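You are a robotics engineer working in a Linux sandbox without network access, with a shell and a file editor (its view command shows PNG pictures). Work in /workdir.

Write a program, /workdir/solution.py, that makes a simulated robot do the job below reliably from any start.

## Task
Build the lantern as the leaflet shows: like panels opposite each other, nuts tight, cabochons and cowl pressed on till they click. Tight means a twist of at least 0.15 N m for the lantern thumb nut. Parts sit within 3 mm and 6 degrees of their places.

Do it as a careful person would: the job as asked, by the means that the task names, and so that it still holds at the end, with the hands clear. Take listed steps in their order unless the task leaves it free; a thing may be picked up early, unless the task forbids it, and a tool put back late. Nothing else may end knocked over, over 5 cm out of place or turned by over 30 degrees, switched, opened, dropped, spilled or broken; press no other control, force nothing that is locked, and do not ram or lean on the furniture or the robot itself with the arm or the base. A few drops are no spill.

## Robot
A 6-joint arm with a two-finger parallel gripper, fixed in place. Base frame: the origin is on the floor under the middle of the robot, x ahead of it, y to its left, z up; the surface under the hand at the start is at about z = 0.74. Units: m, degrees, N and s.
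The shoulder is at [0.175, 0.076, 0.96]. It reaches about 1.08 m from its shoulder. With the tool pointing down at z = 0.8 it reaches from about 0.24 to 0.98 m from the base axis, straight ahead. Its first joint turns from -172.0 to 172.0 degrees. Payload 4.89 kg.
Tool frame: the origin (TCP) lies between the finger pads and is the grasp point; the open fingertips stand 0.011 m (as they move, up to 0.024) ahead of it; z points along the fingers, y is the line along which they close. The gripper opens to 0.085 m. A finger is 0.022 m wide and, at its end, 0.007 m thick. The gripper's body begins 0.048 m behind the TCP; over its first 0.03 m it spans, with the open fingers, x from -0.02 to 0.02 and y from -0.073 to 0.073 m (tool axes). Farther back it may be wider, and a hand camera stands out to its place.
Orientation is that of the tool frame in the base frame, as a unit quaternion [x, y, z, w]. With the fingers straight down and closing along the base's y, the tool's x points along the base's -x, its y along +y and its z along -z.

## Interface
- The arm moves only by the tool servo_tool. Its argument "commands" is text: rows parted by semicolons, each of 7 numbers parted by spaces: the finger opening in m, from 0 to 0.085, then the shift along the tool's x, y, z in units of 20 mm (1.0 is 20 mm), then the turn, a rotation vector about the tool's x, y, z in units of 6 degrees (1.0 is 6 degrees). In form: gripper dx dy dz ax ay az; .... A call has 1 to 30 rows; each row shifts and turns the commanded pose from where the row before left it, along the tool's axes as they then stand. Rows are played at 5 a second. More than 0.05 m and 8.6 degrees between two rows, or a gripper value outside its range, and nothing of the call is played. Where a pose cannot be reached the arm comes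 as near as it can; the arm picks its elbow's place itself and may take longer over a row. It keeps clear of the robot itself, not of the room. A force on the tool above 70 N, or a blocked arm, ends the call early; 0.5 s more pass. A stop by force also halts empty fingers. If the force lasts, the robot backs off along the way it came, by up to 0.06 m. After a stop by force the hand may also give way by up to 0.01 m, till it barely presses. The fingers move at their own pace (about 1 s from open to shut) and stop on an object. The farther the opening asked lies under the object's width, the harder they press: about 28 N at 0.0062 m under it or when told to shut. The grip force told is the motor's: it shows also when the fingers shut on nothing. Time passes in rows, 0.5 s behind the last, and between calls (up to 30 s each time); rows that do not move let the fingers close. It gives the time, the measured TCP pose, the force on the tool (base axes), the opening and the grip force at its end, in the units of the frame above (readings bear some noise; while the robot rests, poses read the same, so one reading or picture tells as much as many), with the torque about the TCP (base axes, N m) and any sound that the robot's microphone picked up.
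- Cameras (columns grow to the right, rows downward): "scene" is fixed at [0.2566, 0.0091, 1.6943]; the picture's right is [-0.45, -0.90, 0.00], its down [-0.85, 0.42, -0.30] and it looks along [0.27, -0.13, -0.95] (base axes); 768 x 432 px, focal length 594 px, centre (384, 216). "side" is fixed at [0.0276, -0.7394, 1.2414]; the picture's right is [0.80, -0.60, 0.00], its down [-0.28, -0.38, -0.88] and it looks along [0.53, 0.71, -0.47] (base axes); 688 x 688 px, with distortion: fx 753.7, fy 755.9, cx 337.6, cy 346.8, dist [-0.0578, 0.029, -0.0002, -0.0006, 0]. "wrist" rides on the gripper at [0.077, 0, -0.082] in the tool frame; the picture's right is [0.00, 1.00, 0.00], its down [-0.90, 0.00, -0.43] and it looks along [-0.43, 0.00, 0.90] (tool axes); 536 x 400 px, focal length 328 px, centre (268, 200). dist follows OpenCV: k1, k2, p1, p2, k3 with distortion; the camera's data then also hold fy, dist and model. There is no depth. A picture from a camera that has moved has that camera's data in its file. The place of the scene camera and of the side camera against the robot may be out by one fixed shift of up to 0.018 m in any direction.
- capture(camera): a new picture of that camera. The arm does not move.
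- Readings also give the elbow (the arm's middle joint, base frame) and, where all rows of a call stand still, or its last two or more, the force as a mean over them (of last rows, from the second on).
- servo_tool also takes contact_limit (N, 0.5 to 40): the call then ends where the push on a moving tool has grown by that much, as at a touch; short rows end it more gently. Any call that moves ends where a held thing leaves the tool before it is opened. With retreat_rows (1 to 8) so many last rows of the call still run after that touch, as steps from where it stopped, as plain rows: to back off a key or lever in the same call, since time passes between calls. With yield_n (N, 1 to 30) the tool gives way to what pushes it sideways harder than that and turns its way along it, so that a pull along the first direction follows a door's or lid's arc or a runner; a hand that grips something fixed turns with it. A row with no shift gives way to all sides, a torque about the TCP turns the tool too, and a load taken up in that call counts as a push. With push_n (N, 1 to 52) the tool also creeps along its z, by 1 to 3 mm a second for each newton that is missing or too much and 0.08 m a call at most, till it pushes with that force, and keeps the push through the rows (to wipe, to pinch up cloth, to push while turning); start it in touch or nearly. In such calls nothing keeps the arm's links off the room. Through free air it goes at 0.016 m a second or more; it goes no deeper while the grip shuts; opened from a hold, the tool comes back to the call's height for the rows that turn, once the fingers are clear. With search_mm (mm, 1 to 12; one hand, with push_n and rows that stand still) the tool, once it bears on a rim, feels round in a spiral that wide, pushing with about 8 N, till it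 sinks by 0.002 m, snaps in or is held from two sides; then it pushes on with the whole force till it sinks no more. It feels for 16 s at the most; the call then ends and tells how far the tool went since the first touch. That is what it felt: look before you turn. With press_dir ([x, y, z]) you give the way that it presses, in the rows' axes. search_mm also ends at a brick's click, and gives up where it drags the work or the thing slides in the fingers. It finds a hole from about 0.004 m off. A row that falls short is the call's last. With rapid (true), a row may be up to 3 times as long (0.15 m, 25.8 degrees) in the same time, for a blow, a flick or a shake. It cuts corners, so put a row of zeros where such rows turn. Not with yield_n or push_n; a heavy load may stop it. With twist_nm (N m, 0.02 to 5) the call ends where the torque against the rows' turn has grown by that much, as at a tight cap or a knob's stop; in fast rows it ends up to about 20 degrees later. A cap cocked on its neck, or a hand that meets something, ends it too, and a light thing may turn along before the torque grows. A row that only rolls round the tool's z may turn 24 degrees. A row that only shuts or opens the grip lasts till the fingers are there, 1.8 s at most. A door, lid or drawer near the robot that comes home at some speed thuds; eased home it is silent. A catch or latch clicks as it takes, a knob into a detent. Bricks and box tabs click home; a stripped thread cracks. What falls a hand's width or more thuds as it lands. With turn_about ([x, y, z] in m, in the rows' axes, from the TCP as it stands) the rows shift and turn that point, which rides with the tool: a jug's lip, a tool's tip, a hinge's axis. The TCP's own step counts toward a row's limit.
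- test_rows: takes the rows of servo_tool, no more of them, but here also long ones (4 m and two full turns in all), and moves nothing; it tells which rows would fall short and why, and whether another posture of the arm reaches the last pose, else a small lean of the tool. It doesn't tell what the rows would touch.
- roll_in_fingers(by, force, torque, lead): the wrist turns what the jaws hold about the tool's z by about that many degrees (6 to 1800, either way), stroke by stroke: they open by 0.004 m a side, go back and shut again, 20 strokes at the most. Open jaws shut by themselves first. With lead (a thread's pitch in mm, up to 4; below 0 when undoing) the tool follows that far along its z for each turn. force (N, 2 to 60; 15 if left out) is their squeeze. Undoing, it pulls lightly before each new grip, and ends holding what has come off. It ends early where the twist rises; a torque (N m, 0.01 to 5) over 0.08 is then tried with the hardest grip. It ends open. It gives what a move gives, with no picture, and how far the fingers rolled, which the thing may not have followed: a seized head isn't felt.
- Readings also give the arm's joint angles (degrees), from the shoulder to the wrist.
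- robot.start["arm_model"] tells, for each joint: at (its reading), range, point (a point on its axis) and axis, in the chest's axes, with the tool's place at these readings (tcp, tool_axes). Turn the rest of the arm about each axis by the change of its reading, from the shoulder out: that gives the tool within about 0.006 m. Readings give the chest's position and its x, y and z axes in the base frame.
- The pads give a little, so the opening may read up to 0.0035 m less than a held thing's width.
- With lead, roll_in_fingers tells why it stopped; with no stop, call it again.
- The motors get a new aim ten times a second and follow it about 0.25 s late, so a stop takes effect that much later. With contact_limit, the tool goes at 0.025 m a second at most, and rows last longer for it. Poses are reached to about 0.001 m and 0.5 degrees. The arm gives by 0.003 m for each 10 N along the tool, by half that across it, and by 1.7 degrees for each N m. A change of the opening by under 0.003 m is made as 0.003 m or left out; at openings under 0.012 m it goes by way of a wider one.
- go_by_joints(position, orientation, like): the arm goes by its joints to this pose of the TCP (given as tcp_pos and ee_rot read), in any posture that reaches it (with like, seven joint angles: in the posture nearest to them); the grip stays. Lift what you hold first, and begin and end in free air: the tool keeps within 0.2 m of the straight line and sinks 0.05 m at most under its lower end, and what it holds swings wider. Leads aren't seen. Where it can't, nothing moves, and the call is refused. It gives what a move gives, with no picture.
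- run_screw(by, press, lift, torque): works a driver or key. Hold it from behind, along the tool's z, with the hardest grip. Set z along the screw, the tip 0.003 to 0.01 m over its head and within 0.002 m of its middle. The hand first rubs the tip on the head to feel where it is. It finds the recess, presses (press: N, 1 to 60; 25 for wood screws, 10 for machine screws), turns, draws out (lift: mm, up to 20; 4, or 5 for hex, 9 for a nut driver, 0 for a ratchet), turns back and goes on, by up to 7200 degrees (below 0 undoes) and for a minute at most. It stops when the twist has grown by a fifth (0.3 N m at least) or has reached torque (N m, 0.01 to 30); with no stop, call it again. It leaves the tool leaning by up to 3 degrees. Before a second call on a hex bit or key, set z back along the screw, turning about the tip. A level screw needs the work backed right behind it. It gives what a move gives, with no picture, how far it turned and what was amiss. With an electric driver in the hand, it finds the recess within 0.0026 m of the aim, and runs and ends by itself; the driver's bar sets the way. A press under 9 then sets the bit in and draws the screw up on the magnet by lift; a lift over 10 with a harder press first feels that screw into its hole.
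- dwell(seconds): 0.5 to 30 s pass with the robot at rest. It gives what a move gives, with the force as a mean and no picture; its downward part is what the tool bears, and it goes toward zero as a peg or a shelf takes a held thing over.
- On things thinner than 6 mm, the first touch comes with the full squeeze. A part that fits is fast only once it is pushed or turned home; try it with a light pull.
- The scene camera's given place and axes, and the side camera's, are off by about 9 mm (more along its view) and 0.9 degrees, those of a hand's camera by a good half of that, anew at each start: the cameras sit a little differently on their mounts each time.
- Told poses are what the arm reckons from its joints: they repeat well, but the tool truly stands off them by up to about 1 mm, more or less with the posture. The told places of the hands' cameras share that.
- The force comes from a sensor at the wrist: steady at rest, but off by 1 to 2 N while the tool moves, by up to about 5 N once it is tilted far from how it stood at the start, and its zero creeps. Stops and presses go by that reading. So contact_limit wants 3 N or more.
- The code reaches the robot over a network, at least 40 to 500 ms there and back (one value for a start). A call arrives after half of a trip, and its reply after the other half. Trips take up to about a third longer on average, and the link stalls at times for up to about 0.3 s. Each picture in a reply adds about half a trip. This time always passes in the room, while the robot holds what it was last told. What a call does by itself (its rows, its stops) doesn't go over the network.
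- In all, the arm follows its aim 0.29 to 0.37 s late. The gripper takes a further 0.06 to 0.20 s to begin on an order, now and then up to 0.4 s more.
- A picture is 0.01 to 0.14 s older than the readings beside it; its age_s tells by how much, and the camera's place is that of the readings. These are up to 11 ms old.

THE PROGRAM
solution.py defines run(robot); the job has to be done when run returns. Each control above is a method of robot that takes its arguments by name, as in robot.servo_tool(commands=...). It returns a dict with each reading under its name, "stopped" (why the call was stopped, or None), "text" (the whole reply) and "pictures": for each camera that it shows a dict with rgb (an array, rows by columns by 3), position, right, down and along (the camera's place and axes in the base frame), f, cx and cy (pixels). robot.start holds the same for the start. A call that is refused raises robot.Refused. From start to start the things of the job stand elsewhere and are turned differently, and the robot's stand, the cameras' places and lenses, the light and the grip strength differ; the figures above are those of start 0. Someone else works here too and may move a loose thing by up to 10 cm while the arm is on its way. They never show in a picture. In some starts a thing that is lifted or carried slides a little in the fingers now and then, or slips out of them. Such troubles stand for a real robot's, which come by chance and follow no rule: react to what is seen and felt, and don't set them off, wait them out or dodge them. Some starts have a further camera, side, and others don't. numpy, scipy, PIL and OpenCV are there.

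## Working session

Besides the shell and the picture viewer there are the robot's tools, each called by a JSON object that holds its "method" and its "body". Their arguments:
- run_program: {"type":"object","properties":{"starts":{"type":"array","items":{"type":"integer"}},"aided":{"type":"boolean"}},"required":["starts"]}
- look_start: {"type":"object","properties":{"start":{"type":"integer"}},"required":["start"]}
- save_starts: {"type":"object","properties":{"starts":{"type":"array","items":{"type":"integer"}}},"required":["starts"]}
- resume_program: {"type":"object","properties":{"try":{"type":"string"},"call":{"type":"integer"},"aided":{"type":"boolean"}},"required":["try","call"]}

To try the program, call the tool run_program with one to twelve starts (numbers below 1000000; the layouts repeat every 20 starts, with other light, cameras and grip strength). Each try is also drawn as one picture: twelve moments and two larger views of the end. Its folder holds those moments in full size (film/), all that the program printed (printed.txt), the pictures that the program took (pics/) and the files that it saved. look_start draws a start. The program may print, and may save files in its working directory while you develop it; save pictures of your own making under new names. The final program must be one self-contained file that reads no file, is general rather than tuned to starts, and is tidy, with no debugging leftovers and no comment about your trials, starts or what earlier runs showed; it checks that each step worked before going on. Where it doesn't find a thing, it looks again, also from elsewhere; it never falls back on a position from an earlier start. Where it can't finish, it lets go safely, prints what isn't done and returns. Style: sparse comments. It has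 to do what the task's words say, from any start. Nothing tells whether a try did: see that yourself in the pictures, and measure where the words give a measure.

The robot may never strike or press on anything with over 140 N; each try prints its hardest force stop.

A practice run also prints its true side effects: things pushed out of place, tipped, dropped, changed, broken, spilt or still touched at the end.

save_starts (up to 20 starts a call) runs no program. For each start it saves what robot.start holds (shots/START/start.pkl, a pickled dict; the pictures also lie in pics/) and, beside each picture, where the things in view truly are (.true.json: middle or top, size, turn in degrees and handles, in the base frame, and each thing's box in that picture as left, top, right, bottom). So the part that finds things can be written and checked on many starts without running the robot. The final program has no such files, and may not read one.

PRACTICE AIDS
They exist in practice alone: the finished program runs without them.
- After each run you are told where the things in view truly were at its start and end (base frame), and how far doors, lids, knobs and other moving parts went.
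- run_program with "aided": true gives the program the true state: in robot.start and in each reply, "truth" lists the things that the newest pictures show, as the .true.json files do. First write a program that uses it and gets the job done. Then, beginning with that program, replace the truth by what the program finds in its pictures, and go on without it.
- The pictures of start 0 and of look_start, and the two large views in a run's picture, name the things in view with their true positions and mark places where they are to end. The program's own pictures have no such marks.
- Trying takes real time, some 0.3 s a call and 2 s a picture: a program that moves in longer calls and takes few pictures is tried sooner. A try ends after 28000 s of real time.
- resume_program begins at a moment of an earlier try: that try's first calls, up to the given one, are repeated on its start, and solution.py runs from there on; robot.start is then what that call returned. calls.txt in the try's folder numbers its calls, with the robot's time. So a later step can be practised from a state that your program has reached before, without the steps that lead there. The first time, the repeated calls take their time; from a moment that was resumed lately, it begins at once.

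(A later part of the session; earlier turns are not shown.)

```bash
cd /workdir/w; ls; wc -l src/*.py; cat build.sh; cat src/d_arm.py
```

```text
T.pkl
a.png
ann.py
b.png
build.sh
cache
col.py
dev.py
dev2.py
dev3.py
dev4.py
dump.py
e1.py
e2.py
e3.py
e4.py
e5.py
g1.py
geo.py
lg.sh
m0.png
m1.png
m2.png
m3.png
mkres.py
mkx.py
mm.py
mont.py
mount0.pkl
mounts.pkl
o0.txt
o1.txt
par0.pkl
px.py
px0.pkl
px1.pkl
src
src_011
src_015
src_018
src_019
src_033
stock0.pkl
stock1.pkl
sub.py
t1.py
t10.py
t11.py
t12.py
t13.py
t14.py
t15.py
t16.py
t17.py
t18.py
t19.py
t2.py
t20.py
t21.py
t22.py
t23.py
t24.py
t25.py
t26.py
t27.py
t28.py
t29.py
t3.py
t30.py
t31.py
t32.py
t33.py
t34.py
t35.py
t36.py
t37.py
t4.py
t5.py
t6.py
t7.py
t8.py
t9.py
x_a.py
x_b.py
x_drop.py
x_res.py
x_side.py
xlib.py
  221 src/a_shapes.py
  272 src/b_vision.py
  386 src/c_find.py
  180 src/d_arm.py
  842 src/e_job.py
    6 src/z_dev.py
 1907 total
#!/bin/bash
cd /workdir/w; cat src/*.py $1 > ../solution.py; cd ..; python -c "import solution" && wc -l solution.py; rm -rf __pycache__
# ---------------------------------------------------------------- the arm

GIVE = 0.4  # mm per N along the tool


class Setback(Exception):
    """A step did not work; it can be tried again."""


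class Arm:
    """Moves the tool in the base frame, keeping track of the pose that it was last told."""

    def __init__(self, robot):
        self.robot = robot
        self.reading = robot.start
        self.mount, self.gains = np.zeros(6), np.ones(3)
        self.opening = min(85, self.width)
        self.clicked = False
        self.aim, self.aim_rot = self.pos, self.rot

    @property
    def pos(self):
        return 1000 * np.array(self.reading['tcp_pos'])

    @property
    def rot(self):
        return Rotation.from_quat(self.reading['ee_rot']).as_matrix()

    @property
    def width(self):
        return 1000 * self.reading['width']

    @property
    def force(self):
        return np.array(self.reading['ft_force'])

    def call(self, control, **arguments):
        try:
            return getattr(self.robot, control)(**arguments)
        except self.robot.Refused as refusal:
            raise Setback(f'the robot refused: {refusal}') from refusal

    def commands(self, rows):
        return ';'.join(' '.join(f'{x:.5f}' for x in (self.opening / 1000, *row[:3] / 20, *row[3:] / 6)) for row in rows)

    def can_lower(self, pos, rot, *then):
        """Asks the robot whether it can bring the hand down to a pose and go on through further ones."""
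        poses = [(self.aim, self.aim_rot), (np.array([500, 0, 1000]), DOWN), (pos + 160 * UP, tool(tool_yaw(rot))),
                 (pos + 160 * UP, rot), (pos, rot), *then]
        rows = [np.r_[(b - a) @ rot, turn_between(rot, new_rot)] for (a, rot), (b, new_rot) in zip(poses, poses[1:])]
        return 'short' not in self.call('test_rows', commands=self.commands(rows))['text']

    def play(self, rows, **options):
        """Plays rows of a shift and a turn, in the tool's axes. Returns why they were stopped, if they were."""
        for first in range(0, len(rows), 30):
            self.reading = self.call('servo_tool', commands=self.commands(rows[first:first + 30]), **options)
            heard = str(self.reading.get('heard'))
            self.clicked |= 'snap' in heard or 'click' in heard
            log('  heard', heard) if heard != 'None' else 0
            if self.reading['stopped']:
                return self.reading['stopped']
        return None

    def follow(self, legs, rot=None, still=1, **options):
        """Goes through legs of a place and a row length; the turn to rot is spread over the longest leg."""
        starts = [self.aim] + [np.asarray(pos, float) for pos, _ in legs]
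        longest = np.argmax(norm(np.diff(starts, axis=0)))
        rows, now = [], self.aim_rot
        for i, (pos, step) in enumerate(legs):
            shift, spin = pos - starts[i], np.zeros(3)
            if i == longest and rot is not None:
                spin = turn_between(now, rot)
            n = int(np.ceil(max(norm(shift) / step, norm(spin) / 8.4, 1) - 1e-6))
            for _ in range(n):
                rows.append(np.r_[shift @ now, spin] / n)
                now = now @ twist(spin / n)
        stopped = self.play(rows + [np.zeros(6)] * still, **options)
        if stopped and 'contact_limit' in options and rot is None:
            way = (starts[-1] - starts[0]) / (norm(starts[-1] - starts[0]) + 1e-9)
            self.aim = starts[0] + way * (way @ (self.pos - starts[0]))
            if norm(self.aim - self.pos) > 3:
                self.take_up()
        elif stopped:
            self.take_up()
        else:
            self.aim, self.aim_rot = starts[-1], now
        return stopped

    def take_up(self):
        self.aim, self.aim_rot = self.pos, self.rot

    def move(self, pos, rot=None, step=45, **options):
        """A move through free air. Its last row is short, which makes it end true."""
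        pos, start, start_rot = np.asarray(pos, float), self.aim, self.aim_rot
        for _ in range(2):
            way = pos - self.aim
            legs = [(pos - 2 * way / norm(way), step), (pos, step)] if norm(way) > 10 else [(pos, step)]
            stopped = self.follow(legs, rot, **options)
            if stopped:
                raise Setback(stopped)
            if norm(self.pos - pos) < 2.5:
                self.aim = (self.aim + self.pos) / 2
                self.aim_rot = self.aim_rot @ twist(turn_between(self.aim_rot, self.rot) / 2)
                return
            log('  MISSED', self.pos - pos, self.force)
            self.take_up()
            if norm(self.force) > 12:
                break
        # At the end of its reach the arm may be unable to go any way but back.
        self.follow([(start, step)], start_rot)
        raise Setback('the arm did not get there')

    def creep(self, pos, rot=None):
        """A move near things, which ends at a touch."""
        self.move(pos, rot, step=12, contact_limit=8)

    def push(self, force, rows=np.zeros((6, 6)), **options):
        """Pushes down through the rows, then takes the load off the arm."""
        if self.aim_rot[2, 2] > -0.99:
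            options['press_dir'] = (-self.aim_rot[2]).tolist()
        stopped = self.play([*rows, np.zeros(6), np.zeros(6)], push_n=force, **options)
        log('  pushed', force, options, self.pos - self.aim, self.force, 'snap' * self.clicked, (stopped or '')[:60])
        for _ in range(3):
            if self.force[2] > 4:
                self.play([np.r_[GIVE * (self.force[2] - 2) * self.rot[2], 0, 0, 0], np.zeros(6), np.zeros(6)])
        self.take_up()

    def swing(self, pos, rot):
        """Like move, but wide turns are made upright and never through the end of the last joint's range."""
        yaw, new_yaw = tool_yaw(self.aim_rot), tool_yaw(rot)
        if abs(new_yaw - yaw) > 20 and self.aim_rot[2, 2] > -0.9:
            self.move(self.aim, tool(yaw))
        if abs(new_yaw - yaw) > 170:
            self.move((self.aim + pos) / 2, tool((yaw + new_yaw) / 2))
        if abs(new_yaw - yaw) > 20 and rot[2, 2] > -0.9:
            self.move(pos, tool(new_yaw))
        self.move(pos, rot)

    def set_opening(self, opening):
        self.opening = float(np.clip(opening, 0, 85))
        self.play([np.zeros(6)] * 2)

    def screw(self, torque):
        """Turns a nut down for a while. Returns whether the twist rose to the torque."""
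        self.reading = self.call('roll_in_fingers', by=1440, force=15, torque=torque, lead=1.0)
        self.take_up()
        self.opening = min(85, self.width)
        log('  rolled', self.reading.get('fingers rolled'), self.reading['stopped'], self.pos, tool_angles(self.rot), self.reading['t'])
        return 'twist' in (self.reading['stopped'] or '')

    def look(self):
        picture = self.call('capture', camera='wrist')['pictures']['wrist']
        log('look', round(self.width, 1))
        return View(picture, self.mount, self.gains, Thing('hand', self.pos, self.rot, fingers(round(self.width))))


def tool_yaw(rot):
    return np.degrees(np.arctan2(-rot[0, 1], rot[1, 1]))


def tool_angles(rot):
    return np.degrees([np.arctan2(-rot[0, 1], rot[1, 1]), np.arctan2(rot[2, 0], -rot[2, 2])])


def wrist_fits(pos, rot, things):
    """Whether the arm reaches a tool pose with its wrist's links clear of the things."""
    centre = pos - 242 * rot[:, 2]
    out = (centre - SHOULDER)[:2]
    bearing = np.arctan2(out[1], out[0]) - np.arcsin(134 / max(140, norm(out)))
    side = np.array([-np.sin(bearing), np.cos(bearing), 0])
    back = np.cross(side, rot[:, 2])
    if norm(back) < 0.35:
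        return False
    back /= norm(back)
    links = centre + np.array([(0, 0), (100, 0), (100, -65), (100, -130)]) @ [back, side]
    roll = np.degrees(np.arctan2(back @ rot[:, 1], back @ rot[:, 0]))
    return (abs(roll) < 160 and abs(tool_yaw(rot) + np.degrees(-bearing)) < 180
            and 140 < norm(links[-1] - SHOULDER) < 812 and all(t.distance(links).min() > 62 for t in things))
```

```bash
cd /workdir/w; sed -n 1,420p src/e_job.py
```

```text
# ---------------------------------------------------------------- the job

# width: between the pads; tips: the fingertips' height over the foot; waist: the height of the middle of the band
# that the pads hold; seat: the foot's height over the base plate; lead: how far over its seat it begins to go in;
# loose: how far over its seat it rests before it is fastened.
Fit = namedtuple('Fit', 'name width tips waist seat lead loose')
FITS = {'cup': Fit('candle cup', 44, 11.5, 15, 12, 10, 0),
        'light': Fit('tea light', 38, 9.5, 8, 24, 8, 0),
        'post': Fit('post', 16, 56, 66, -4, 103, 0),
        'panel': Fit('panel', 1.2, 57, 68, 0, 84, 0),
        'roof': Fit('roof', 42, 6, 14, 84, 15, 0),
        'nut': Fit('thumb nut', 24, 2, 9, 86, 13, 6),
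        'cabochon': Fit('cabochon', 16, 5.5, 7, 86.5, 4, 1.4),
        'cowl': Fit('cowl', 48, 3, 9.5, 101.2, 6.5, 1.4)}
# rise: how far the closing fingers raise a fallen panel; raised: its pose then.
Scoop = namedtuple('Scoop', 'pos rot opening rise raised')
SYMMETRY = {'post': 90, 'panel': 180, 'roof': 90}
TILTS = (-55, 66)
TIGHT = 0.22  # N m
SLIDE = 26  # the most that a part can slide in the fingers and still be held
GRIPS = np.array([(aside, 0, depth) for depth in (10, 7, 5, 3.5, 2, 0.5) for aside in (0, -3.5, 3.5, -6.5, 6.5)])


def seat(kind, xy=(0, 0), yaw=0, metal=None):
    place = Thing(kind, [*xy, FITS[kind].seat], turn('z', yaw))
    place.metal = metal
    return place


def leaflet_steps():
    steps = [seat('cup'), seat('light')] + [seat('post', c * ROD_PITCH) for c in CORNERS]
    steps += [seat('panel', SIDES[i] * ROD_PITCH, 90 * (i + 1), ('brass', 'copper')[i % 2]) for i in (0, 2, 1, 3)]
    steps += [seat('roof')] + [seat('nut', CORNERS[i] * ROD_PITCH) for i in (0, 2, 1, 3)]
    return steps + [seat('cabochon', s * RING_PITCH) for s in SIDES] + [seat('cowl')]


class Builder:
    def __init__(self, robot):
        self.arm = Arm(robot)
        self.bench = Bench()
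        self.steps = leaflet_steps()
        self.held = self.held_width = self.taken_at = None
        self.last_seen, self.astray = np.zeros(3), False
        self.setbacks, self.snags = 0, []

    # ---- getting about

    def obstacles(self, than=None):
        return self.bench.others(than) + self.bench.scenery

    def target(self, place):
        return place.carried_by(self.bench.base.pos, self.bench.base.rot)

    def in_hand(self):
        return self.held.carried_by(self.arm.pos, self.arm.rot)

    def cruising_height(self, rot):
        """The TCP height at which the hand and what it holds pass over everything."""
        lowest = Thing('hand', np.zeros(3), rot, swept_hand(16, 85)).bottom
        if self.held:
            hanging = self.held.carried_by(np.zeros(3), rot)
            lowest = min(lowest, hanging.bottom - np.clip(hanging.top - lowest - 10, 0, 20))
        return max([t.top for t in self.bench.others()] + [self.bench.table]) + 14 - lowest

    def rise(self):
        arm = self.arm
        z = self.cruising_height(arm.aim_rot)
        if arm.aim[2] < z - 1:
            arm.move([*arm.aim[:2], z], step=25)

    def travel(self, pos, rot):
        """Goes over the things to pos, or to above it if it lies too low."""
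        arm = self.arm
        self.rise()
        z = max(self.cruising_height(rot), self.cruising_height(DOWN))
        if arm.aim[2] < z - 4:
            arm.move([*arm.aim[:2], z])
        halfway = (arm.aim + pos)[:2] / 2
        if norm(halfway) < BODY + 30 and norm((arm.aim - pos)[:2]) > 200:
            arm.move([*halfway * (BODY + 90) / norm(halfway), max(z, pos[2])])
        arm.swing(np.array([*pos[:2], max(z, pos[2])]), rot)

    def face(self, pos, rot):
        """Makes the turn to rot over the things, unless it is slight."""
        if abs(tool_yaw(rot) - tool_yaw(self.arm.aim_rot)) > 5:
            self.travel(pos, rot)

    def view_of(self, point, distance, yaw, tilt=0, aside=0):
        rot, scenery = tool(yaw, tilt), self.bench.scenery
        pos = point - rot @ (CAMERA_AT + distance * CAMERA_ALONG + [0, aside, 0])
        for _ in range(20):
            room = clearance(Thing('hand', pos, rot, swept_hand(85, 85)), scenery)
            if room > 25 and norm(pos[:2]) > BODY - 30 and wrist_fits(pos, rot, scenery):
                break
            pos[:2] += 15 * np.sign(500 - norm(pos[:2])) * pos[:2] / norm(pos[:2])
        self.travel(pos, rot)
        return self.arm.look()

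    def views_around(self, point, distance):
        self.arm.opening = 85
        yaws = (65, 0, -75) if tool_yaw(self.arm.aim_rot) > 0 else (-75, 0, 65)
        return [self.view_of(point, distance, yaw) for yaw in yaws]

    # ---- looking

    def sweep(self, shift):
        arm, views = self.arm, []
        arm.opening = 85
        height = self.bench.table + 340
        arm.move([*arm.aim[:2], height])
        stations = [(y + 45 * shift, (i + shift) % 2) for i, y in enumerate(range(-540, 200, 120))]
        for y, far in stations[::1 if arm.aim[1] < -200 else -1]:
            arm.swing(np.array([420 + 170 * far, y, height]), tool(0, 18 * far))
            views.append(arm.look())
        arm.gains[:] = white_balance(views)
        return views

    def find_base(self):
        for shift in range(3):
            views = self.sweep(shift)
            base = self.bench.find_base(views)
            if base:
                return base, views
        raise Setback('the lantern base was not found')

    def survey(self):
        bench = self.bench
        bench.base, views = self.find_base()
        bench.scenery = find_leaflet(views, bench.table)
        views += [self.view_of(bench.base.pos + 30 * UP, *station) for station in (
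            (270, 0, 20, 60), (230, 70, 0, -30), (230, 0, -14), (230, -80, 0, 30), (320, -110, 12))]
        bench.base = calibrate(bench.base, views)
        log('mount', self.arm.mount, bench.base.pos, heading(bench.base.rot))
        bench.table = bench.base.pos[2] - PLATE
        bench.scenery = find_leaflet(views, bench.table)
        bench.map_table(views)
        for kind in ('roof', 'post', 'panel', 'cowl', 'cup', 'light', 'nut', 'cabochon'):
            bench.take_stock(kind, views, self.missing(kind))
        posts = [t.pos for t in bench.loose if t.kind == 'post']
        if posts and bench.trays and self.missing('post') + self.missing('panel'):
            rack = min(bench.trays, key=lambda t: norm(t.pos - posts[0]))
            views = self.views_around(rack.pos + 30 * UP, 300)
            for kind in ('post', 'panel'):
                bench.take_stock(kind, views, self.missing(kind))

    def missing(self, kind):
        return sum(s.kind == kind for s in self.steps) - sum(t.kind == kind for t in self.bench.loose)

    def look_for(self, kind, views):
        known = len(self.bench.loose)
        self.bench.take_stock(kind, views, self.missing(kind))
        for part in self.bench.loose[known:]:
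            part.doubtful = kind == 'panel'

    def part_for(self, place):
        """The loose part to take next. Looks round where one went missing and, if none is known, all over the table."""
        bench, kind = self.bench, place.kind

        def rank(part):
            away = norm((part.middle - bench.base.pos)[:2])
            return away > 75, not (part.upright and self.grasps(part)), part.upright, part.metal != place.metal, away

        if self.astray and self.missing(kind):
            self.look_for(kind, self.views_around(np.array([*self.last_seen[:2], bench.table + TRAY]), 280))
        self.astray = False
        for shift in range(4):
            parts = [t for t in bench.loose if any((t.kind, t.metal) == (kind, s.metal) for s in self.steps if s.kind == kind)]
            if parts:
                return min(parts, key=rank)
            if shift < 3:
                views = self.sweep(shift)
                bench.map_table(views)
                self.look_for(kind, views)
        raise Setback(f'no {FITS[kind].name} was found')

    def track_lantern(self, views, others=()):
        """Brings the lantern's pose up to date. Returns whether it is about where it was thought to be."""
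        bench = self.bench
        whole = bench.whole()
        others = [*others, *bench.loose, *bench.trays]
        if sum(len(view.edges_of(whole, others)[0]) for view in views) < 150:
            return True
        seen = refine(whole, views, others, [1, 1, 0, 0, 0, 1], (4, 2.5, 1.5, 1.2))
        edges = scan(seen, views, others, np.zeros((1, 3)))[0][0]
        log('  lantern', seen.pos, heading(seen.rot), (seen.pos - whole.pos)[:2], round(wrap(heading(seen.rot) - heading(whole.rot)), 2), round(edges, 2))
        if edges > 0.36:
            bench.base = bench.base.at(seen.pos, seen.rot)
        return edges > 0.36

    def find_lantern(self):
        """Finds the lantern again after it has been moved."""
        bench, arm = self.bench, self.arm
        whole, shifts = bench.whole(), grid(120, 2.5)
        views = [self.view_of(whole.pos + 40 * UP, 380, yaw) for yaw in (-40, 0, 40)]
        others = [self.held.carried_by(view.hand.pos, view.hand.rot) for view in views if self.held]
        guesses = [whole.at(whole.pos, turn('z', a) @ whole.rot) for a in range(-45, 45, 3)]
        best = max(((edges.max(), guess.at(guess.pos + shifts[edges.argmax()])) for guess in guesses
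                    for edges in scan(guess, views, bench.loose + others, shifts)[:1]), key=lambda b: b[0])[1]
        bench.base = bench.base.at(best.pos, best.rot)
        if not self.track_lantern(views, others):
            bench.base = bench.base.at(whole.pos, whole.rot)
            raise Setback('the lantern was not found')

    def part_at(self, place, views):
        """The part that the views show at the place or a little over it, if any."""
        part, rises = self.target(place), np.arange(-1, min(FITS[place.kind].lead, SLIDE) + 2, 0.5)
        merits = merit(*scan(part, views, self.bench.others(), rises[:, None] * UP)[:2]) - 0.002 * rises
        log('  in place', rises[merits.argmax()], round(merits.max(), 2), round(merits[2], 2))
        return part.at(part.pos + rises[merits.argmax()] * UP) if merits.max() > 0.3 else None

    def inspect(self, place):
        """Looks at the place from one side, and from all round if that leaves a doubt."""
        arm, target = self.arm, self.target(place)
        arm.opening = max(arm.opening, 60)
        rot = tool(tool_yaw(arm.aim_rot))
        self.travel([*target.pos[:2], target.top + 75] + rot @ [10, 45, 0], rot)
        views = [arm.look()]
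        part = self.part_at(place, views) if self.track_lantern(views, [target]) else None
        if part and self.is_seated(part, place):
            return part
        views = self.views_around(target.middle, 220)
        if not self.track_lantern(views):
            self.find_lantern()
        return self.part_at(place, views)

    def is_seated(self, part, place):
        return part.pos[2] - self.target(place).pos[2] < (4 if part.kind == 'panel' else 2.5)

    def confirm(self, part, views):
        """Brings a loose part's pose up to date."""
        bench = self.bench
        others = bench.others(part)
        guesses = [part.at(part.pos, turn('z', a) @ part.rot) for a in (range(-24, 25, 6) if part.kind == 'post' else [0])]
        seen = bench.settle(best_of(guesses, views, others, grid(4, 0.8))[0], views, others)
        good = min(score(seen, [view], others) for view in views)
        log('  confirm', part.kind, seen.pos, seen.pos - part.pos, round(seen.tilt, 1), round(wrap(heading(seen.rot), 90), 1), round(good, 2))
        if good < LIKELY:
            self.lose(part, 'is not where it was')
        if part in bench.loose:
            seen = bench.way_up(seen, views, others)
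        part.pos, part.rot = seen.pos, seen.rot
        if not part.upright:
            raise Setback(f'the {FITS[part.kind].name} does not stand upright')

    def miss(self, part):
        """Notes that the part has to be looked for again, around where it was."""
        if part in self.bench.loose:
            self.bench.loose.remove(part)
        self.last_seen, self.astray = part.pos, True

    def lose(self, part, why):
        self.miss(part)
        raise Setback(f'the {FITS[part.kind].name} {why}')

    # ---- taking

    def grasps(self, part, views=()):
        """Ways to take an upright part from above, as the hand's pose and opening, best first."""
        fit = FITS[part.kind]
        if part.kind in TALL:
            yaws, waist = wrap(heading(part.rot) + np.arange(0, 360, SYMMETRY[part.kind])), 5
        elif part.kind == 'roof':
            # The collar has twelve flats.
            yaws, waist = wrap(heading(part.rot) + np.arange(15, 360, 30)), fit.waist
        else:
            yaws, waist = range(-165, 166, 15), fit.waist
        tips = max([part.pos[2] + fit.tips] + [t.top + 1.6 for t in self.bench.trays if t.distance(part.pos[None])[0] < 2])
        pos = np.array([*part.world(waist * UP)[:2], tips + tip_reach(fit.width)])
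        obstacles = [t for t in self.obstacles(part) if t.top > tips - 1]
        found = []
        for yaw, spare in product(yaws, (12,) if part.kind == 'panel' else (12, 6)):
            rot = tool(yaw)
            lean = abs(part.rot[:, 2] @ rot) * (part.top - part.pos[2])
            opening = round(fit.width + spare + 2 * lean[1])
            room = clearance(Thing('hand', pos, rot, swept_hand(fit.width, opening)), obstacles)
            if room > 1 and wrist_fits(pos, rot, self.bench.scenery):
                cost = abs(yaw - wrap(heading(self.bench.base.rot), 90)) / 30 - min(room, 7) - spare / 5 + lean[0]
                pads = [(x, side * (opening / 2 + y), tip_reach(fit.width))
                        for x in (-10, -5, 0, 5, 10) for y in (0, 4, 8) for side in (1, -1)]
                cost += 25 * clutter(pos + np.array(pads) @ rot.T, views, [part]) * (part.kind not in (*TALL, 'roof'))
                cost += 12 * sum(norm(pos - at) < 10 and abs(rot[:, 1] @ axes[:, 1]) > 0.8 for at, axes in self.snags)
                found.append((cost, pos, rot, opening))
        return [g[1:] for g in sorted(found, key=lambda g: g[0])]

    def close_on(self, part, pos, width, tolerance):
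        """Lowers the open hand from just over a part to pos and grips."""
        arm, opening = self.arm, self.arm.opening
        if arm.follow([(pos + 5 * UP, 5), (pos, 2.5)], contact_limit=6):
            self.snags.append((pos, arm.aim_rot))
            self.lose(part, 'was in the way of the fingers')
        log('  at grasp', arm.pos - pos, tool_angles(arm.rot), opening)
        arm.set_opening(width - 16)
        if not max(0.5, width - 3 * tolerance) < arm.width < width + tolerance:
            log('  width', arm.width)
            arm.set_opening(opening)
            self.lose(part, 'did not come between the fingers')
        self.held, self.held_width = part.seen_from(arm.pos, arm.rot), arm.width
        self.taken_at = pos, arm.aim_rot
        if part in self.bench.loose:
            self.bench.loose.remove(part)

    def pick(self, part):
        arm, fit, views = self.arm, FITS[part.kind], []

        def plan():
            grasps = self.grasps(part, views[:1])
            if not grasps:
                raise Setback(f'there is no room to take the {fit.name}')
            arm.opening = grasps[0][2]
            return grasps[0][:2]

        pos, rot = plan()
        above = part.top + 10 + tip_reach(fit.width)
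        # A panel seen edge on tells little, so it is looked at from either side.
        for station in [(20, 55, 0), (20, -55, 0)] if part.kind == 'panel' else [(0, 0, -70)]:
            self.travel(pos + rot @ station, rot)
            views.append(arm.look())
        self.confirm(part, views)
        pos, rot = plan()
        if part.kind == 'panel':
            self.travel(pos, rot)
        else:
            self.face(pos, rot)
            arm.creep([*pos[:2], above], rot)
            self.confirm(part, views + [arm.look()])
            pos, rot = plan()
            self.face(pos, rot)
        arm.creep([*pos[:2], above - 4], rot)
        self.close_on(part, pos, fit.width, 1.3)
        self.square_up()

    def square_up(self):
        """The closing pads centre a part and set its faces along them."""
        part = self.held
        x = part.world(FITS[part.kind].waist * UP)[0]
        self.held = part.at([x, 0, part.pos[2]], DOWN @ turn('z', heading(DOWN @ part.rot) * (part.kind == 'roof')))
        log('  held', self.held.pos, self.arm.width, self.arm.reading['grasp_force'])

    def lift(self):
        self.arm.move(self.arm.aim + 14 * UP, step=5, contact_limit=12)
        self.rise()

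    def holding(self):
        return self.held is not None and max(0.5, self.held_width - 6, self.arm.opening) < self.arm.width < self.held_width + 4

    def check_hold(self, view):
        """Finds out whether the held part is still there, and how far it has slid."""
        if not self.holding():
            self.lose(self.in_hand(), 'left the fingers')
        if self.held.kind == 'panel':
            return
        part, others, slides = self.in_hand(), self.bench.others(), np.arange(-3, SLIDE, 0.5)
        if part.kind == 'roof':
            guesses = [part.at(part.pos, turn('z', a) @ part.rot) for a in range(-16, 17, 2)]
            part = best_of(guesses, [view], others, -slides[:, None] * UP)[0]
            part = refine(part, [view], others, [0.5, 0.5, 2, 0, 0, 2], (4, 2.5, 1.5, 1.2))
            log('  hold roof', part.pos - self.in_hand().pos, heading(part.rot @ self.in_hand().rot.T), score(part, [view], others))
        else:
            edges = scan(part, [view], others, -slides[:, None] * UP)[0]
            slide = slides[edges.argmax()]
            log('  hold', round(edges[6], 2), slide, round(edges.max(), 2))
            if abs(slide) > 1.6 and edges.max() > edges[slides == 0][0] + 0.05:
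                part = refine(part.at(part.pos - slide * UP), [view], others, [0.1, 0.1, 2, 0, 0, 0])
                log('  SLID', part.pos - self.in_hand().pos)
        self.held = part.seen_from(self.arm.pos, self.arm.rot)

    def let_go(self):
        arm = self.arm
        if arm.opening < arm.width + 1:
            arm.set_opening(arm.width + 9)
        self.held = None
        arm.move(arm.aim + 30 * UP, step=10)

    def set_down(self, pos, rot):
        arm = self.arm
        self.travel(pos, rot)
        arm.follow([(pos + 8 * UP, 5), (pos - 3 * UP, 1.5)], contact_limit=4)
        self.miss(self.in_hand())
        log('  set down', self.last_seen, tool_angles(rot), arm.pos - pos, arm.width)
        self.let_go()

    # ---- parts that lie badly

    def turns(self, part):
        """Ways to hold and turn a part, as the hand's yaw and its tilt before and after, best first."""
        axis, options = part.rot[:, 2], []
        rests = [t for t in (0, *LOOKS[part.kind][2]) if t == 0 or t < part.tilt - 15]
        first, step = (heading(part.rot), 90) if part.kind in TALL else (np.degrees(np.arctan2(axis[1], axis[0])), 15)
        for yaw in wrap(first + np.arange(0, 360, step)):
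            across = tool(yaw)[:, 1]
            askew = np.degrees(np.arcsin(min(1, abs(across @ axis))))
            lean = np.degrees(np.arctan2(np.cross(UP, axis) @ across, axis[2]))
            tilts = {*range(-54, 64, 9), TILTS[1], np.clip(round(lean), *TILTS)}
            ends = {*tilts, *np.clip([round(tilt - lean) for tilt in tilts], *TILTS)}
            for tilt, end in product(tilts, ends):
                costs = [200 + min(askew, 90 - askew) / 3] if end == tilt else []
                for rest in rests if askew < 7 else []:
                    short = abs(abs(wrap(lean + end - tilt)) - rest)
                    # The cup can't stand on its peg, so it has to come upright in an upright hand.
                    if part.kind == 'cup' and rest == 0 and (end or short > 4):
                        continue
                    if short < (4 if part.kind == 'post' else 18):
                        costs.append(rest + short)
                if costs:
                    options.append((min(costs) + abs(tilt) / 8 + abs(end) / 8 + abs(yaw) / 30, yaw, tilt, end))
        return [option[1:] for option in sorted(options)]

    def turning_grasps(self, part):
        """Ways to take a part that is tipped or hemmed in, with the tilt at which to set it down, best first."""
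        waist, obstacles = part.world(FITS[part.kind].waist * UP), self.obstacles(part) + [self.bench.top()]
        for yaw, tilt, end in self.turns(part):
            rot, after = tool(yaw, tilt), tool(0, end)
            span = (part.world(part.shape.corners) - waist) @ rot[:, 1]
            width = round(np.ptp(span))
            if width > 76 or not wrist_fits(waist, rot, obstacles):
                continue
            middle = waist + rot @ [0, (span.max() + span.min()) / 2, -tip_reach(width)]
            hand = Thing('hand', middle, rot, swept_hand(width, width + 8))
            turned = part.seen_from(middle, rot).carried_by(middle, after)
            # The fingers have to stay off the table, both in taking the part and in setting it down.
```

```bash
cd /workdir/w; sed -n 420,842p src/e_job.py
```

```text
            # The fingers have to stay off the table, both in taking the part and in setting it down.
            gaps = np.minimum(hand.bottom - part.bottom + GRIPS @ rot[2],
                              hand.at(middle, after).bottom - turned.bottom + GRIPS @ after[2])
            for shift in GRIPS[gaps > 1] if (gaps > 1).any() and clearance(hand, obstacles) > -6 else []:
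                pos = middle + rot @ shift
                if clearance(hand.at(pos), obstacles) > 1:
                    log('  turning', round(part.tilt), yaw, tilt, end, shift, width)
                    yield pos, rot, width, end
                    break

    def free_spot(self, tilt):
        """The hand's pose that sets the held part down on a bare piece of the table."""
        bench, margin = self.bench, self.held.shape.reach + 38
        # A part that stays tipped is best taken again when it lies crosswise.
        yaws = sorted(range(-120, 121, 30), key=lambda yaw: abs(yaw) / 200 + abs(tool(yaw, tilt) @ self.held.rot)[0, 2])
        cells = FIELD[::8, ::8][bench.elbow_room[::8, ::8] > margin]
        for xy in cells[np.argsort(norm(cells - self.arm.aim[:2]) + abs(norm(cells) - 520))]:
            if any(t.distance(np.array([[*xy, t.bottom + 4]]))[0] < margin for t in self.obstacles()):
                continue
            for yaw in yaws:
                rot = tool(yaw, tilt)
                part = self.held.carried_by(np.zeros(3), rot)
                pos = np.array([*(xy - part.middle[:2]), bench.table - part.bottom])
                behind = pos[:2] - np.outer([70, 140, 210], rot[:2, 2])
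                if (bench.elbow_room[cell_of(behind)].min() > 25
                        and wrist_fits(pos, rot, self.obstacles() + [self.bench.top()])
                        and clearance(Thing('hand', pos, rot, swept_hand(16, 85)), self.obstacles()) > 12
                        and self.arm.can_lower(pos, rot)):
                    return pos, rot
        raise Setback('there is no free spot on the table')

    def close_look(self, part):
        """The part as it shows from near by and from three sides."""
        bench = self.bench
        views = self.views_around(part.middle, 200)
        bench.loose.remove(part)
        seen, good = bench.identify(part.kind, part.middle[:2], views, bench.others(), 14 if part.kind == 'panel' else 6)
        # A panel may not have followed the fingers all the way.
        for xy in bench.toppled('panel', views) if part.kind == 'panel' and good < 0.6 else []:
            if norm(xy - part.middle[:2]) < 70:
                seen, good = max((seen, good), bench.identify('panel', xy, views, bench.others(), 18), key=lambda f: f[1])
        log('  close look', seen and seen.middle, seen and seen.tilt, seen and seen.rot[2], good)
        if good < LIKELY:
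            self.lose(part, 'is not where it was')
        seen = foot_towards(seen, self.last_seen)
        seen.metal = metal_of(seen, views, bench.others()) if part.kind == 'panel' else None
        bench.loose.append(seen)
        return seen

    def stand_up(self, part):
        """Moves a part to a free spot, turned as near to upright as one grip allows. An upright cup is kept in hand."""
        arm = self.arm
        # After a setback another grasp is tried.
        grasps = (grasp for grasp in islice(self.turning_grasps(part), 60) if arm.can_lower(*grasp[:2]))
        grasps = list(islice(grasps, self.setbacks + 1))
        if not grasps:
            raise Setback(f'there is no room to take the {FITS[part.kind].name}')
        pos, rot, width, end = grasps[-1]
        arm.opening = width + 8
        self.travel(pos, rot)
        arm.creep(pos + (part.top - part.bottom + 8) * UP, rot)
        self.close_on(part, pos, width, 4)
        if part.kind == 'cup' and self.held.carried_by(pos, DOWN).tilt < 8:
            self.square_up()
        else:
            self.lift()
            self.set_down(*self.free_spot(end))

    # ---- fallen panels

    def face_grasps(self, panel, obstacles):
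        """Ways to take a panel by its faces at an end. The lower finger raises it as it closes."""
        ends = [p.spun('z', 180 * (p.rot[2, 1] < 0)) for p in (panel, panel.spun('x', 180))]
        for rise, depth, end in product((0, 9, 18, 27), (22, 14, 10, 7), ends):
            raised = end.at(end.pos, end.rot @ turn('x', -rise))
            _, below, length = raised.local(end.world(LENGTH * UP))
            opening = max(14, round(2 * abs(below) + 9))
            pos = raised.world((length - depth + tip_reach(opening)) * UP)
            if raised.tilt > 66 or any(norm(pos - at) < 20 for at, _ in self.snags):
                continue
            for rot in sorted((raised.rot @ turn('z', a) @ DOWN for a in (0, 180)), key=lambda r: abs(tool_yaw(r))):
                hands = [Thing('hand', pos, rot, swept_hand(w, w)) for w in (opening, 2)]
                if rise:
                    hands.append(Thing('hand', raised.pos + (FITS['panel'].tips + tip_reach(0)) * UP, tool(tool_yaw(rot)),
                                       swept_hand(2, 14)))
                if (all(wrist_fits(hand.pos, hand.rot, obstacles) and clearance(hand, obstacles) > 0.5 for hand in hands)
                        and self.arm.can_lower(pos - 40 * rot[:, 2], rot, *[(hand.pos, hand.rot) for hand in hands[1:]])):
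                    yield Scoop(pos, rot, opening, rise, raised)

    def scoop(self, panel, pos, rot, opening, rise, raised):
        arm, back = self.arm, pos - 32 * rot[:, 2]
        arm.opening = opening
        log('  scoop', pos, rise, tool_yaw(rot), opening, raised.tilt)
        self.travel(back, rot)
        arm.creep(back, rot)
        blocked = arm.follow([(pos, 3)], contact_limit=5)
        if not blocked:
            arm.set_opening(0)
        log('  scooped', blocked, arm.width, arm.force, arm.pos - pos)
        if not 0.5 < arm.width < 3:
            self.snags.append((pos, rot))
            arm.set_opening(opening)
            arm.move(back, step=8)
            self.lose(panel, 'did not come between the fingers')
        self.bench.loose.remove(panel)
        self.held, self.held_width, self.taken_at = raised.seen_from(pos, rot), arm.width, (pos, rot)
        self.square_up()
        if rise:
            self.regrip(Thing('panel', raised.pos, turn('z', tool_yaw(rot))))

    def regrip(self, panel):
        """A raised panel has shifted in the fingers, so it is stood on its foot and taken again."""
        arm, fit, rot = self.arm, FITS['panel'], panel.rot @ DOWN
        pos = panel.pos + (fit.tips + tip_reach(fit.width)) * UP
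        arm.move(arm.aim + 32 * UP, step=6)
        arm.move(pos + (LENGTH - fit.tips + 8) * UP, rot)
        arm.follow([(pos, 1.5)], contact_limit=3)
        log('  stood', arm.pos - pos, arm.force, arm.width)
        if not self.holding():
            self.lose(panel, 'left the fingers')
        arm.set_opening(13)
        self.held = None
        self.close_on(panel, pos, fit.width, 1.3)
        self.square_up()

    def support_of(self, panel):
        """The tray that the panel lies on, the rack if it reaches on to that, or else the table."""
        bench = self.bench
        for tray in sorted(bench.trays, key=lambda t: -t.pos[2]):
            points = panel.world(panel.shape.skin) if tray.pos[2] > bench.table + TRAY + 1 else panel.middle[None]
            if panel.top > tray.pos[2] - 2 and depth_in(footprint([tray], 0))[cell_of(points[:, :2])].max() > 5:
                return tray
        if not bench.front:
            stations = ((300, 90), (0, 90), (-350, -90))
            bench.map_front([self.view_of(np.array([BODY + 60, y, bench.table]), 420, yaw) for y, yaw in stations])
        log('  front', bench.front)
        return bench.top()

    def plan_slide(self, panel, support):
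        """The points at which to press on the panel, best first, and its poses till it lies flat or, if it does, to an edge."""
        bench, level = self.bench, support.pos[2]
        obstacles = self.obstacles(panel) + [bench.top()]
        ground, blocked = footprint([support], 0), footprint(obstacles, level + 2)
        if support.kind == 'table':
            blocked |= depth_in((bench.elbow_room == 0) & (depth_in(ground) > 8)) > 4
        footing = depth_in(ground & ~blocked & (norm(FIELD) > BODY - 15))
        scoops = {pose: scoop for pose in overhangs(support) if norm(pose[:2] - panel.middle[:2]) > 20
                  for scoop in islice(self.face_grasps(flat_panel(*pose, level), obstacles), 1)}
        if not scoops:
            raise Setback('there is no edge to slide the panel to')
        # A goal is the better, the more others lie beside it, and with bare table under the hand.
        goals = {pose: 15 * (7 - (norm(np.array([*scoops]) - pose) < 50).sum())
                 + 30 * (bench.elbow_room[cell_of((scoop.pos - 150 * scoop.rot[:, 2])[:2])] < 30)
                 for pose, scoop in scoops.items()}
        along = panel.rot if abs(panel.rot[2, 0]) < abs(panel.rot[2, 2]) else panel.rot @ turn('y', 90)
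        yaw = heading(along) + 90 * (along is panel.rot)
        path, costs = slide_path(np.array([*panel.middle[:2], yaw]), goals, blocked, footing)
        points = panel.world(PRESS_POINTS)
        merits = footing[cell_of(points[:, :2])].clip(0, 15) - 0.15 * points[:, 2] - 0.05 * norm(points - panel.middle)
        flat = abs(panel.rot[2, 1]) > 0.995 and abs(panel.middle[2] - level) < 5 and costs[0] < 50
        log('  plan', support.kind, level, flat, len(goals), path[0], path[-1], costs.round()[:12])
        return points[np.argsort(-merits)], path if flat else path[:np.argmax(costs < 5) + 4]

    def drag_poses(self, panel, press, path, level, opening):
        """The hand's poses that keep its fingertips on a point of the panel, as far along the path as there is room."""
        obstacles = [t for t in self.obstacles(panel) if t.top > level + 2]
        spins, hand = path[:, 2] - path[0, 2], swept_hand(opening, opening)

        def poses(yaw, tilt):
            for (x, y, _), spin in zip(path, spins):
                rot = tool(yaw + spin, tilt)
                xy = ([x, y, 0] + turn('z', spin) @ (press - panel.middle) - tip_reach(opening) * rot[:, 2])[:2]
                yield np.array([*xy, level - Thing('hand', np.zeros(3), rot, hand).bottom]), rot

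        def is_clear(pose):
            return (norm(pose[0][:2] - 100 * pose[1][:2, 2]) > BODY - 10 and wrist_fits(*pose, self.bench.scenery)
                    and clearance(Thing('hand', *pose, hand), obstacles) > 3)

        yaws = sorted(range(-150, 151, 15), key=lambda yaw: abs(yaw + spins[-1] / 2))
        for tilt, yaw in product((0, 25, -20), yaws):
            yield list(takewhile(is_clear, poses(yaw, tilt)))

    def slide(self, panel):
        """Drags a fallen panel with the fingertips."""
        arm, support = self.arm, self.support_of(panel)
        points, path = self.plan_slide(panel, support)
        level, best, opening = support.pos[2], [], None
        # Spread fingers turn the panel better, but need more of it and more room.
        spreads = [(point, 44) for point in points[:1] if norm(point - panel.middle) < 1]
        for press, spread in spreads + [(point, 16) for point in points[:12]]:
            for poses in self.drag_poses(panel, press, path, level, spread):
                if len(poses) > max(len(best), 1) and arm.can_lower(*poses[0], *poses[4::4][:20]):
                    best, opening = poses, spread
                if len(best) == len(path):
                    break
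            if len(best) >= min(len(path), 8):
                break
        log('  slide', len(best), len(path), opening, best and (best[0][0], tool_angles(best[0][1])))
        if not best:
            raise Setback('there is no room to slide the panel')
        pos, rot = best[0]
        arm.opening = opening
        self.travel(pos, rot)
        arm.creep(pos + (panel.top - level + 8) * UP, rot)
        arm.follow([(pos - 3 * UP, 1.5)], contact_limit=4)
        arm.push(6, [np.r_[(b - a) @ axes, turn_between(axes, new_axes)] for (a, axes), (b, new_axes) in zip(best, best[1:])])
        moved = flat_panel(*path[len(best) - 1], level)
        panel.pos, panel.rot = moved.pos, moved.rot
        arm.move(arm.aim + 20 * UP, step=10)

    def lay_flat(self, panel, obstacles):
        """Takes a steep panel wherever it has a free edge and lets it lean over on a free spot."""
        for angle, aside in product((0, 90), (0, 13, -13, 26, -26)):
            shifted = panel.spun('y', angle)
            shifted.pos += aside * shifted.rot[:, 0]
            scoop = next(self.face_grasps(shifted, obstacles), None)
            if scoop and not scoop.rise:
                self.scoop(panel, *scoop)
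                self.lift()
                pos, rot = self.free_spot(0)
                return self.set_down(pos, rot @ turn('x', 20))
        raise Setback('there is no room to take the panel')

    def retrieve(self, panel):
        """Takes a fallen panel by its faces or, if it offers no end, moves it so that it will."""
        obstacles = self.obstacles(panel) + [self.bench.top()]
        scoop = next(self.face_grasps(panel, obstacles), None)
        if scoop:
            self.scoop(panel, *scoop)
        elif abs(panel.rot[2, 1]) > 0.75:
            self.slide(panel)
        else:
            self.lay_flat(panel, obstacles)

    def fetch(self):
        """Takes a part for the next step. The panels may go in in any order, so the one taken decides the place."""
        place = self.steps[0]
        for _ in range(10):
            part = self.part_for(place)
            if part.doubtful or not (part.upright and self.grasps(part)):
                part = self.close_look(part)
            if part.upright and self.grasps(part):
                self.pick(part)
            elif part.kind == 'panel':
                self.retrieve(part)
            else:
                self.stand_up(part)
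            if self.held:
                place = next((s for s in self.steps if (s.kind, s.metal) == (part.kind, part.metal)), place)
                self.steps.sort(key=lambda step: step is not place)
                return self.lift()
        raise Setback(f'the {FITS[place.kind].name} would not stand upright')

    # ---- putting in

    def pose_for(self, place):
        """The hand's pose that puts the held part at its place."""
        target, width = self.target(place), FITS[place.kind].width
        if place.kind in SYMMETRY:
            yaws = tool_yaw(target.rot @ self.held.rot.T) + np.arange(0, 360, SYMMETRY[place.kind])
        else:
            yaws = heading(target.rot) + np.arange(0, 360, 45)
        found = []
        for yaw in wrap(yaws):
            rot = tool(yaw)
            pos = target.pos - rot @ self.held.pos
            hand = Thing('hand', pos, rot, swept_hand(width, width + 9))
            room = clearance(hand, [t for t in self.obstacles() if t.top > hand.bottom - 1])
            cost = abs(yaw - tool_yaw(self.arm.aim_rot)) / 45 + abs(yaw) / 90 - min(room, 10)
            found.append((cost + 50 * (not wrist_fits(pos, rot, self.bench.scenery)), pos, rot))
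        return min(found, key=lambda f: f[0])[1:]

    def height_over(self, place):
        return self.in_hand().pos[2] - self.target(place).pos[2]

    def bring(self, place):
        """Brings the held part to just over its place."""
        arm, fit = self.arm, FITS[place.kind]
        for _ in range(3):
            pos, rot = self.pose_for(place)
            self.travel(pos + (fit.lead + 23) * UP, rot)
            view = arm.look()
            self.check_hold(view)
            if self.track_lantern([view], [self.in_hand()]):
                break
            self.find_lantern()
        pos, rot = self.pose_for(place)
        self.face(pos, rot)
        arm.creep(pos + (fit.lead + (24 if place.kind == 'panel' else 6)) * UP, rot)
        log('  over', arm.pos - pos, tool_angles(rot))

    def lower(self, place):
        """Lowers the held part till it touches, slowly where it goes in and where it comes to rest."""
        arm, fit = self.arm, FITS[place.kind]
        last = height = self.height_over(place)
        legs, end, xy = [], fit.loose - 3, arm.aim[:2]
        for z, step in ((fit.lead + 3, 3), (fit.lead - 5, 1.5), (fit.loose + 7, 5), (end, 1.5)):
            if max(z, end) < last - 0.5:
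                last = max(z, end)
                legs.append((np.array([*xy, arm.pos[2] - height + last]), step))
        stopped = arm.follow(legs, contact_limit=6) if legs else None
        log('  lowered', round(self.height_over(place), 1), arm.pos[:2] - xy, arm.force, (stopped or '')[:50])

    def has_arrived(self, place):
        fit = FITS[place.kind]
        if not self.holding():
            self.lose(self.in_hand(), 'left the fingers')
        if self.height_over(place) > fit.loose + 1.8:
            self.check_hold(self.arm.look())
        return self.height_over(place) < fit.loose + 1.8

    def insert(self, place, again):
        """Lowers the held part into its place. It is pushed home only if it has been let go there in vain before."""
        fit = FITS[place.kind]
        for pushes in range(4):
            self.lower(place)
            if self.has_arrived(place):
                return
            height = self.height_over(place)
            engaged = height < fit.lead - 4
            # A part that has slid in the fingers arrives early, so it is judged once the hand is off it.
            if engaged and height < SLIDE and not fit.loose and pushes >= again:
                return
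            if pushes < 3:
                self.arm.push(8, **{} if engaged else dict(search_mm=3))
        raise Setback(f'the {fit.name} did not go in')

    def tighten(self):
        if not any(self.arm.screw(TIGHT) for _ in range(4)):
            raise Setback('the thumb nut did not come tight')

    def press(self, place):
        """Presses the part in the grip and, if it doesn't click so, with the shut fingertips on its top."""
        arm, part = self.arm, self.in_hand()
        arm.push(17)
        if arm.clicked:
            return
        self.let_go()
        touch = np.array([*part.pos[:2], part.top + tip_reach(0)])
        arm.move(touch + 7 * UP)
        arm.set_opening(0)
        arm.follow([(touch - 4 * UP, 1.5)], contact_limit=5)
        for force in (15, 21, 30):
            arm.push(force)
            if arm.clicked:
                return
        raise Setback(f'the {FITS[place.kind].name} did not click')

    # ---- the whole

    def recover(self):
        """Backs the hand out. A part that turns out to be stuck is let go, not pulled."""
        arm = self.arm
        if self.held and not self.holding():
            self.miss(self.in_hand())
            self.held = None
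        arm.move(arm.aim + 3 * UP)
        if arm.follow([(arm.aim + 15 * UP, 3)], contact_limit=8) and self.held:
            self.let_go()
        self.rise()

    def fit(self):
        """Does the next step. After a setback it goes on from whatever it then finds at the place."""
        self.setbacks, self.arm.clicked = 0, False
        tried = fastened = upset = False
        for _ in range(9):
            place = self.steps[0]
            try:
                if upset:
                    self.recover()
                    upset = False
                part = self.inspect(place) if tried and not self.held else None
                if part and self.is_seated(part, place) and (fastened or not FITS[place.kind].loose):
                    return
                if part:
                    self.pick(part)
                else:
                    if tried and not self.held:
                        self.miss(self.target(place))
                        tried = False
                    if not self.held:
                        self.fetch()
                        place = self.steps[0]
                    self.bring(place)
                tried, fastened = True, False
                self.insert(place, again=part is not None)
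                if place.kind == 'nut':
                    self.tighten()
                elif FITS[place.kind].loose:
                    self.press(place)
                fastened = True
                self.let_go()
            except Setback as setback:
                print('Setback:', setback)
                log('SETBACK', setback, self.arm.reading['t'], self.arm.pos, self.arm.width)
                self.setbacks += 1
                upset = True
        raise Setback(f'the {FITS[place.kind].name} could not be fitted')

    def build(self):
        self.survey()
        while self.steps:
            log('==', self.steps[0].kind, self.arm.reading['t'])
            self.fit()
            self.bench.fitted.append(self.steps.pop(0))

    def withdraw(self):
        """Puts a held part back where it was taken and clears the hand."""
        self.recover()
        if self.held:
            self.set_down(*self.taken_at)
        self.rise()


def run(robot):
    builder = Builder(robot)
    for stage in (builder.build, builder.withdraw):
        try:
            stage()
        except Setback as setback:
            print('Stopped:', setback)
    left = [FITS[step.kind].name for step in builder.steps]
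    print('Not fitted: ' + ', '.join(left) if left else 'The lantern is built.')
```

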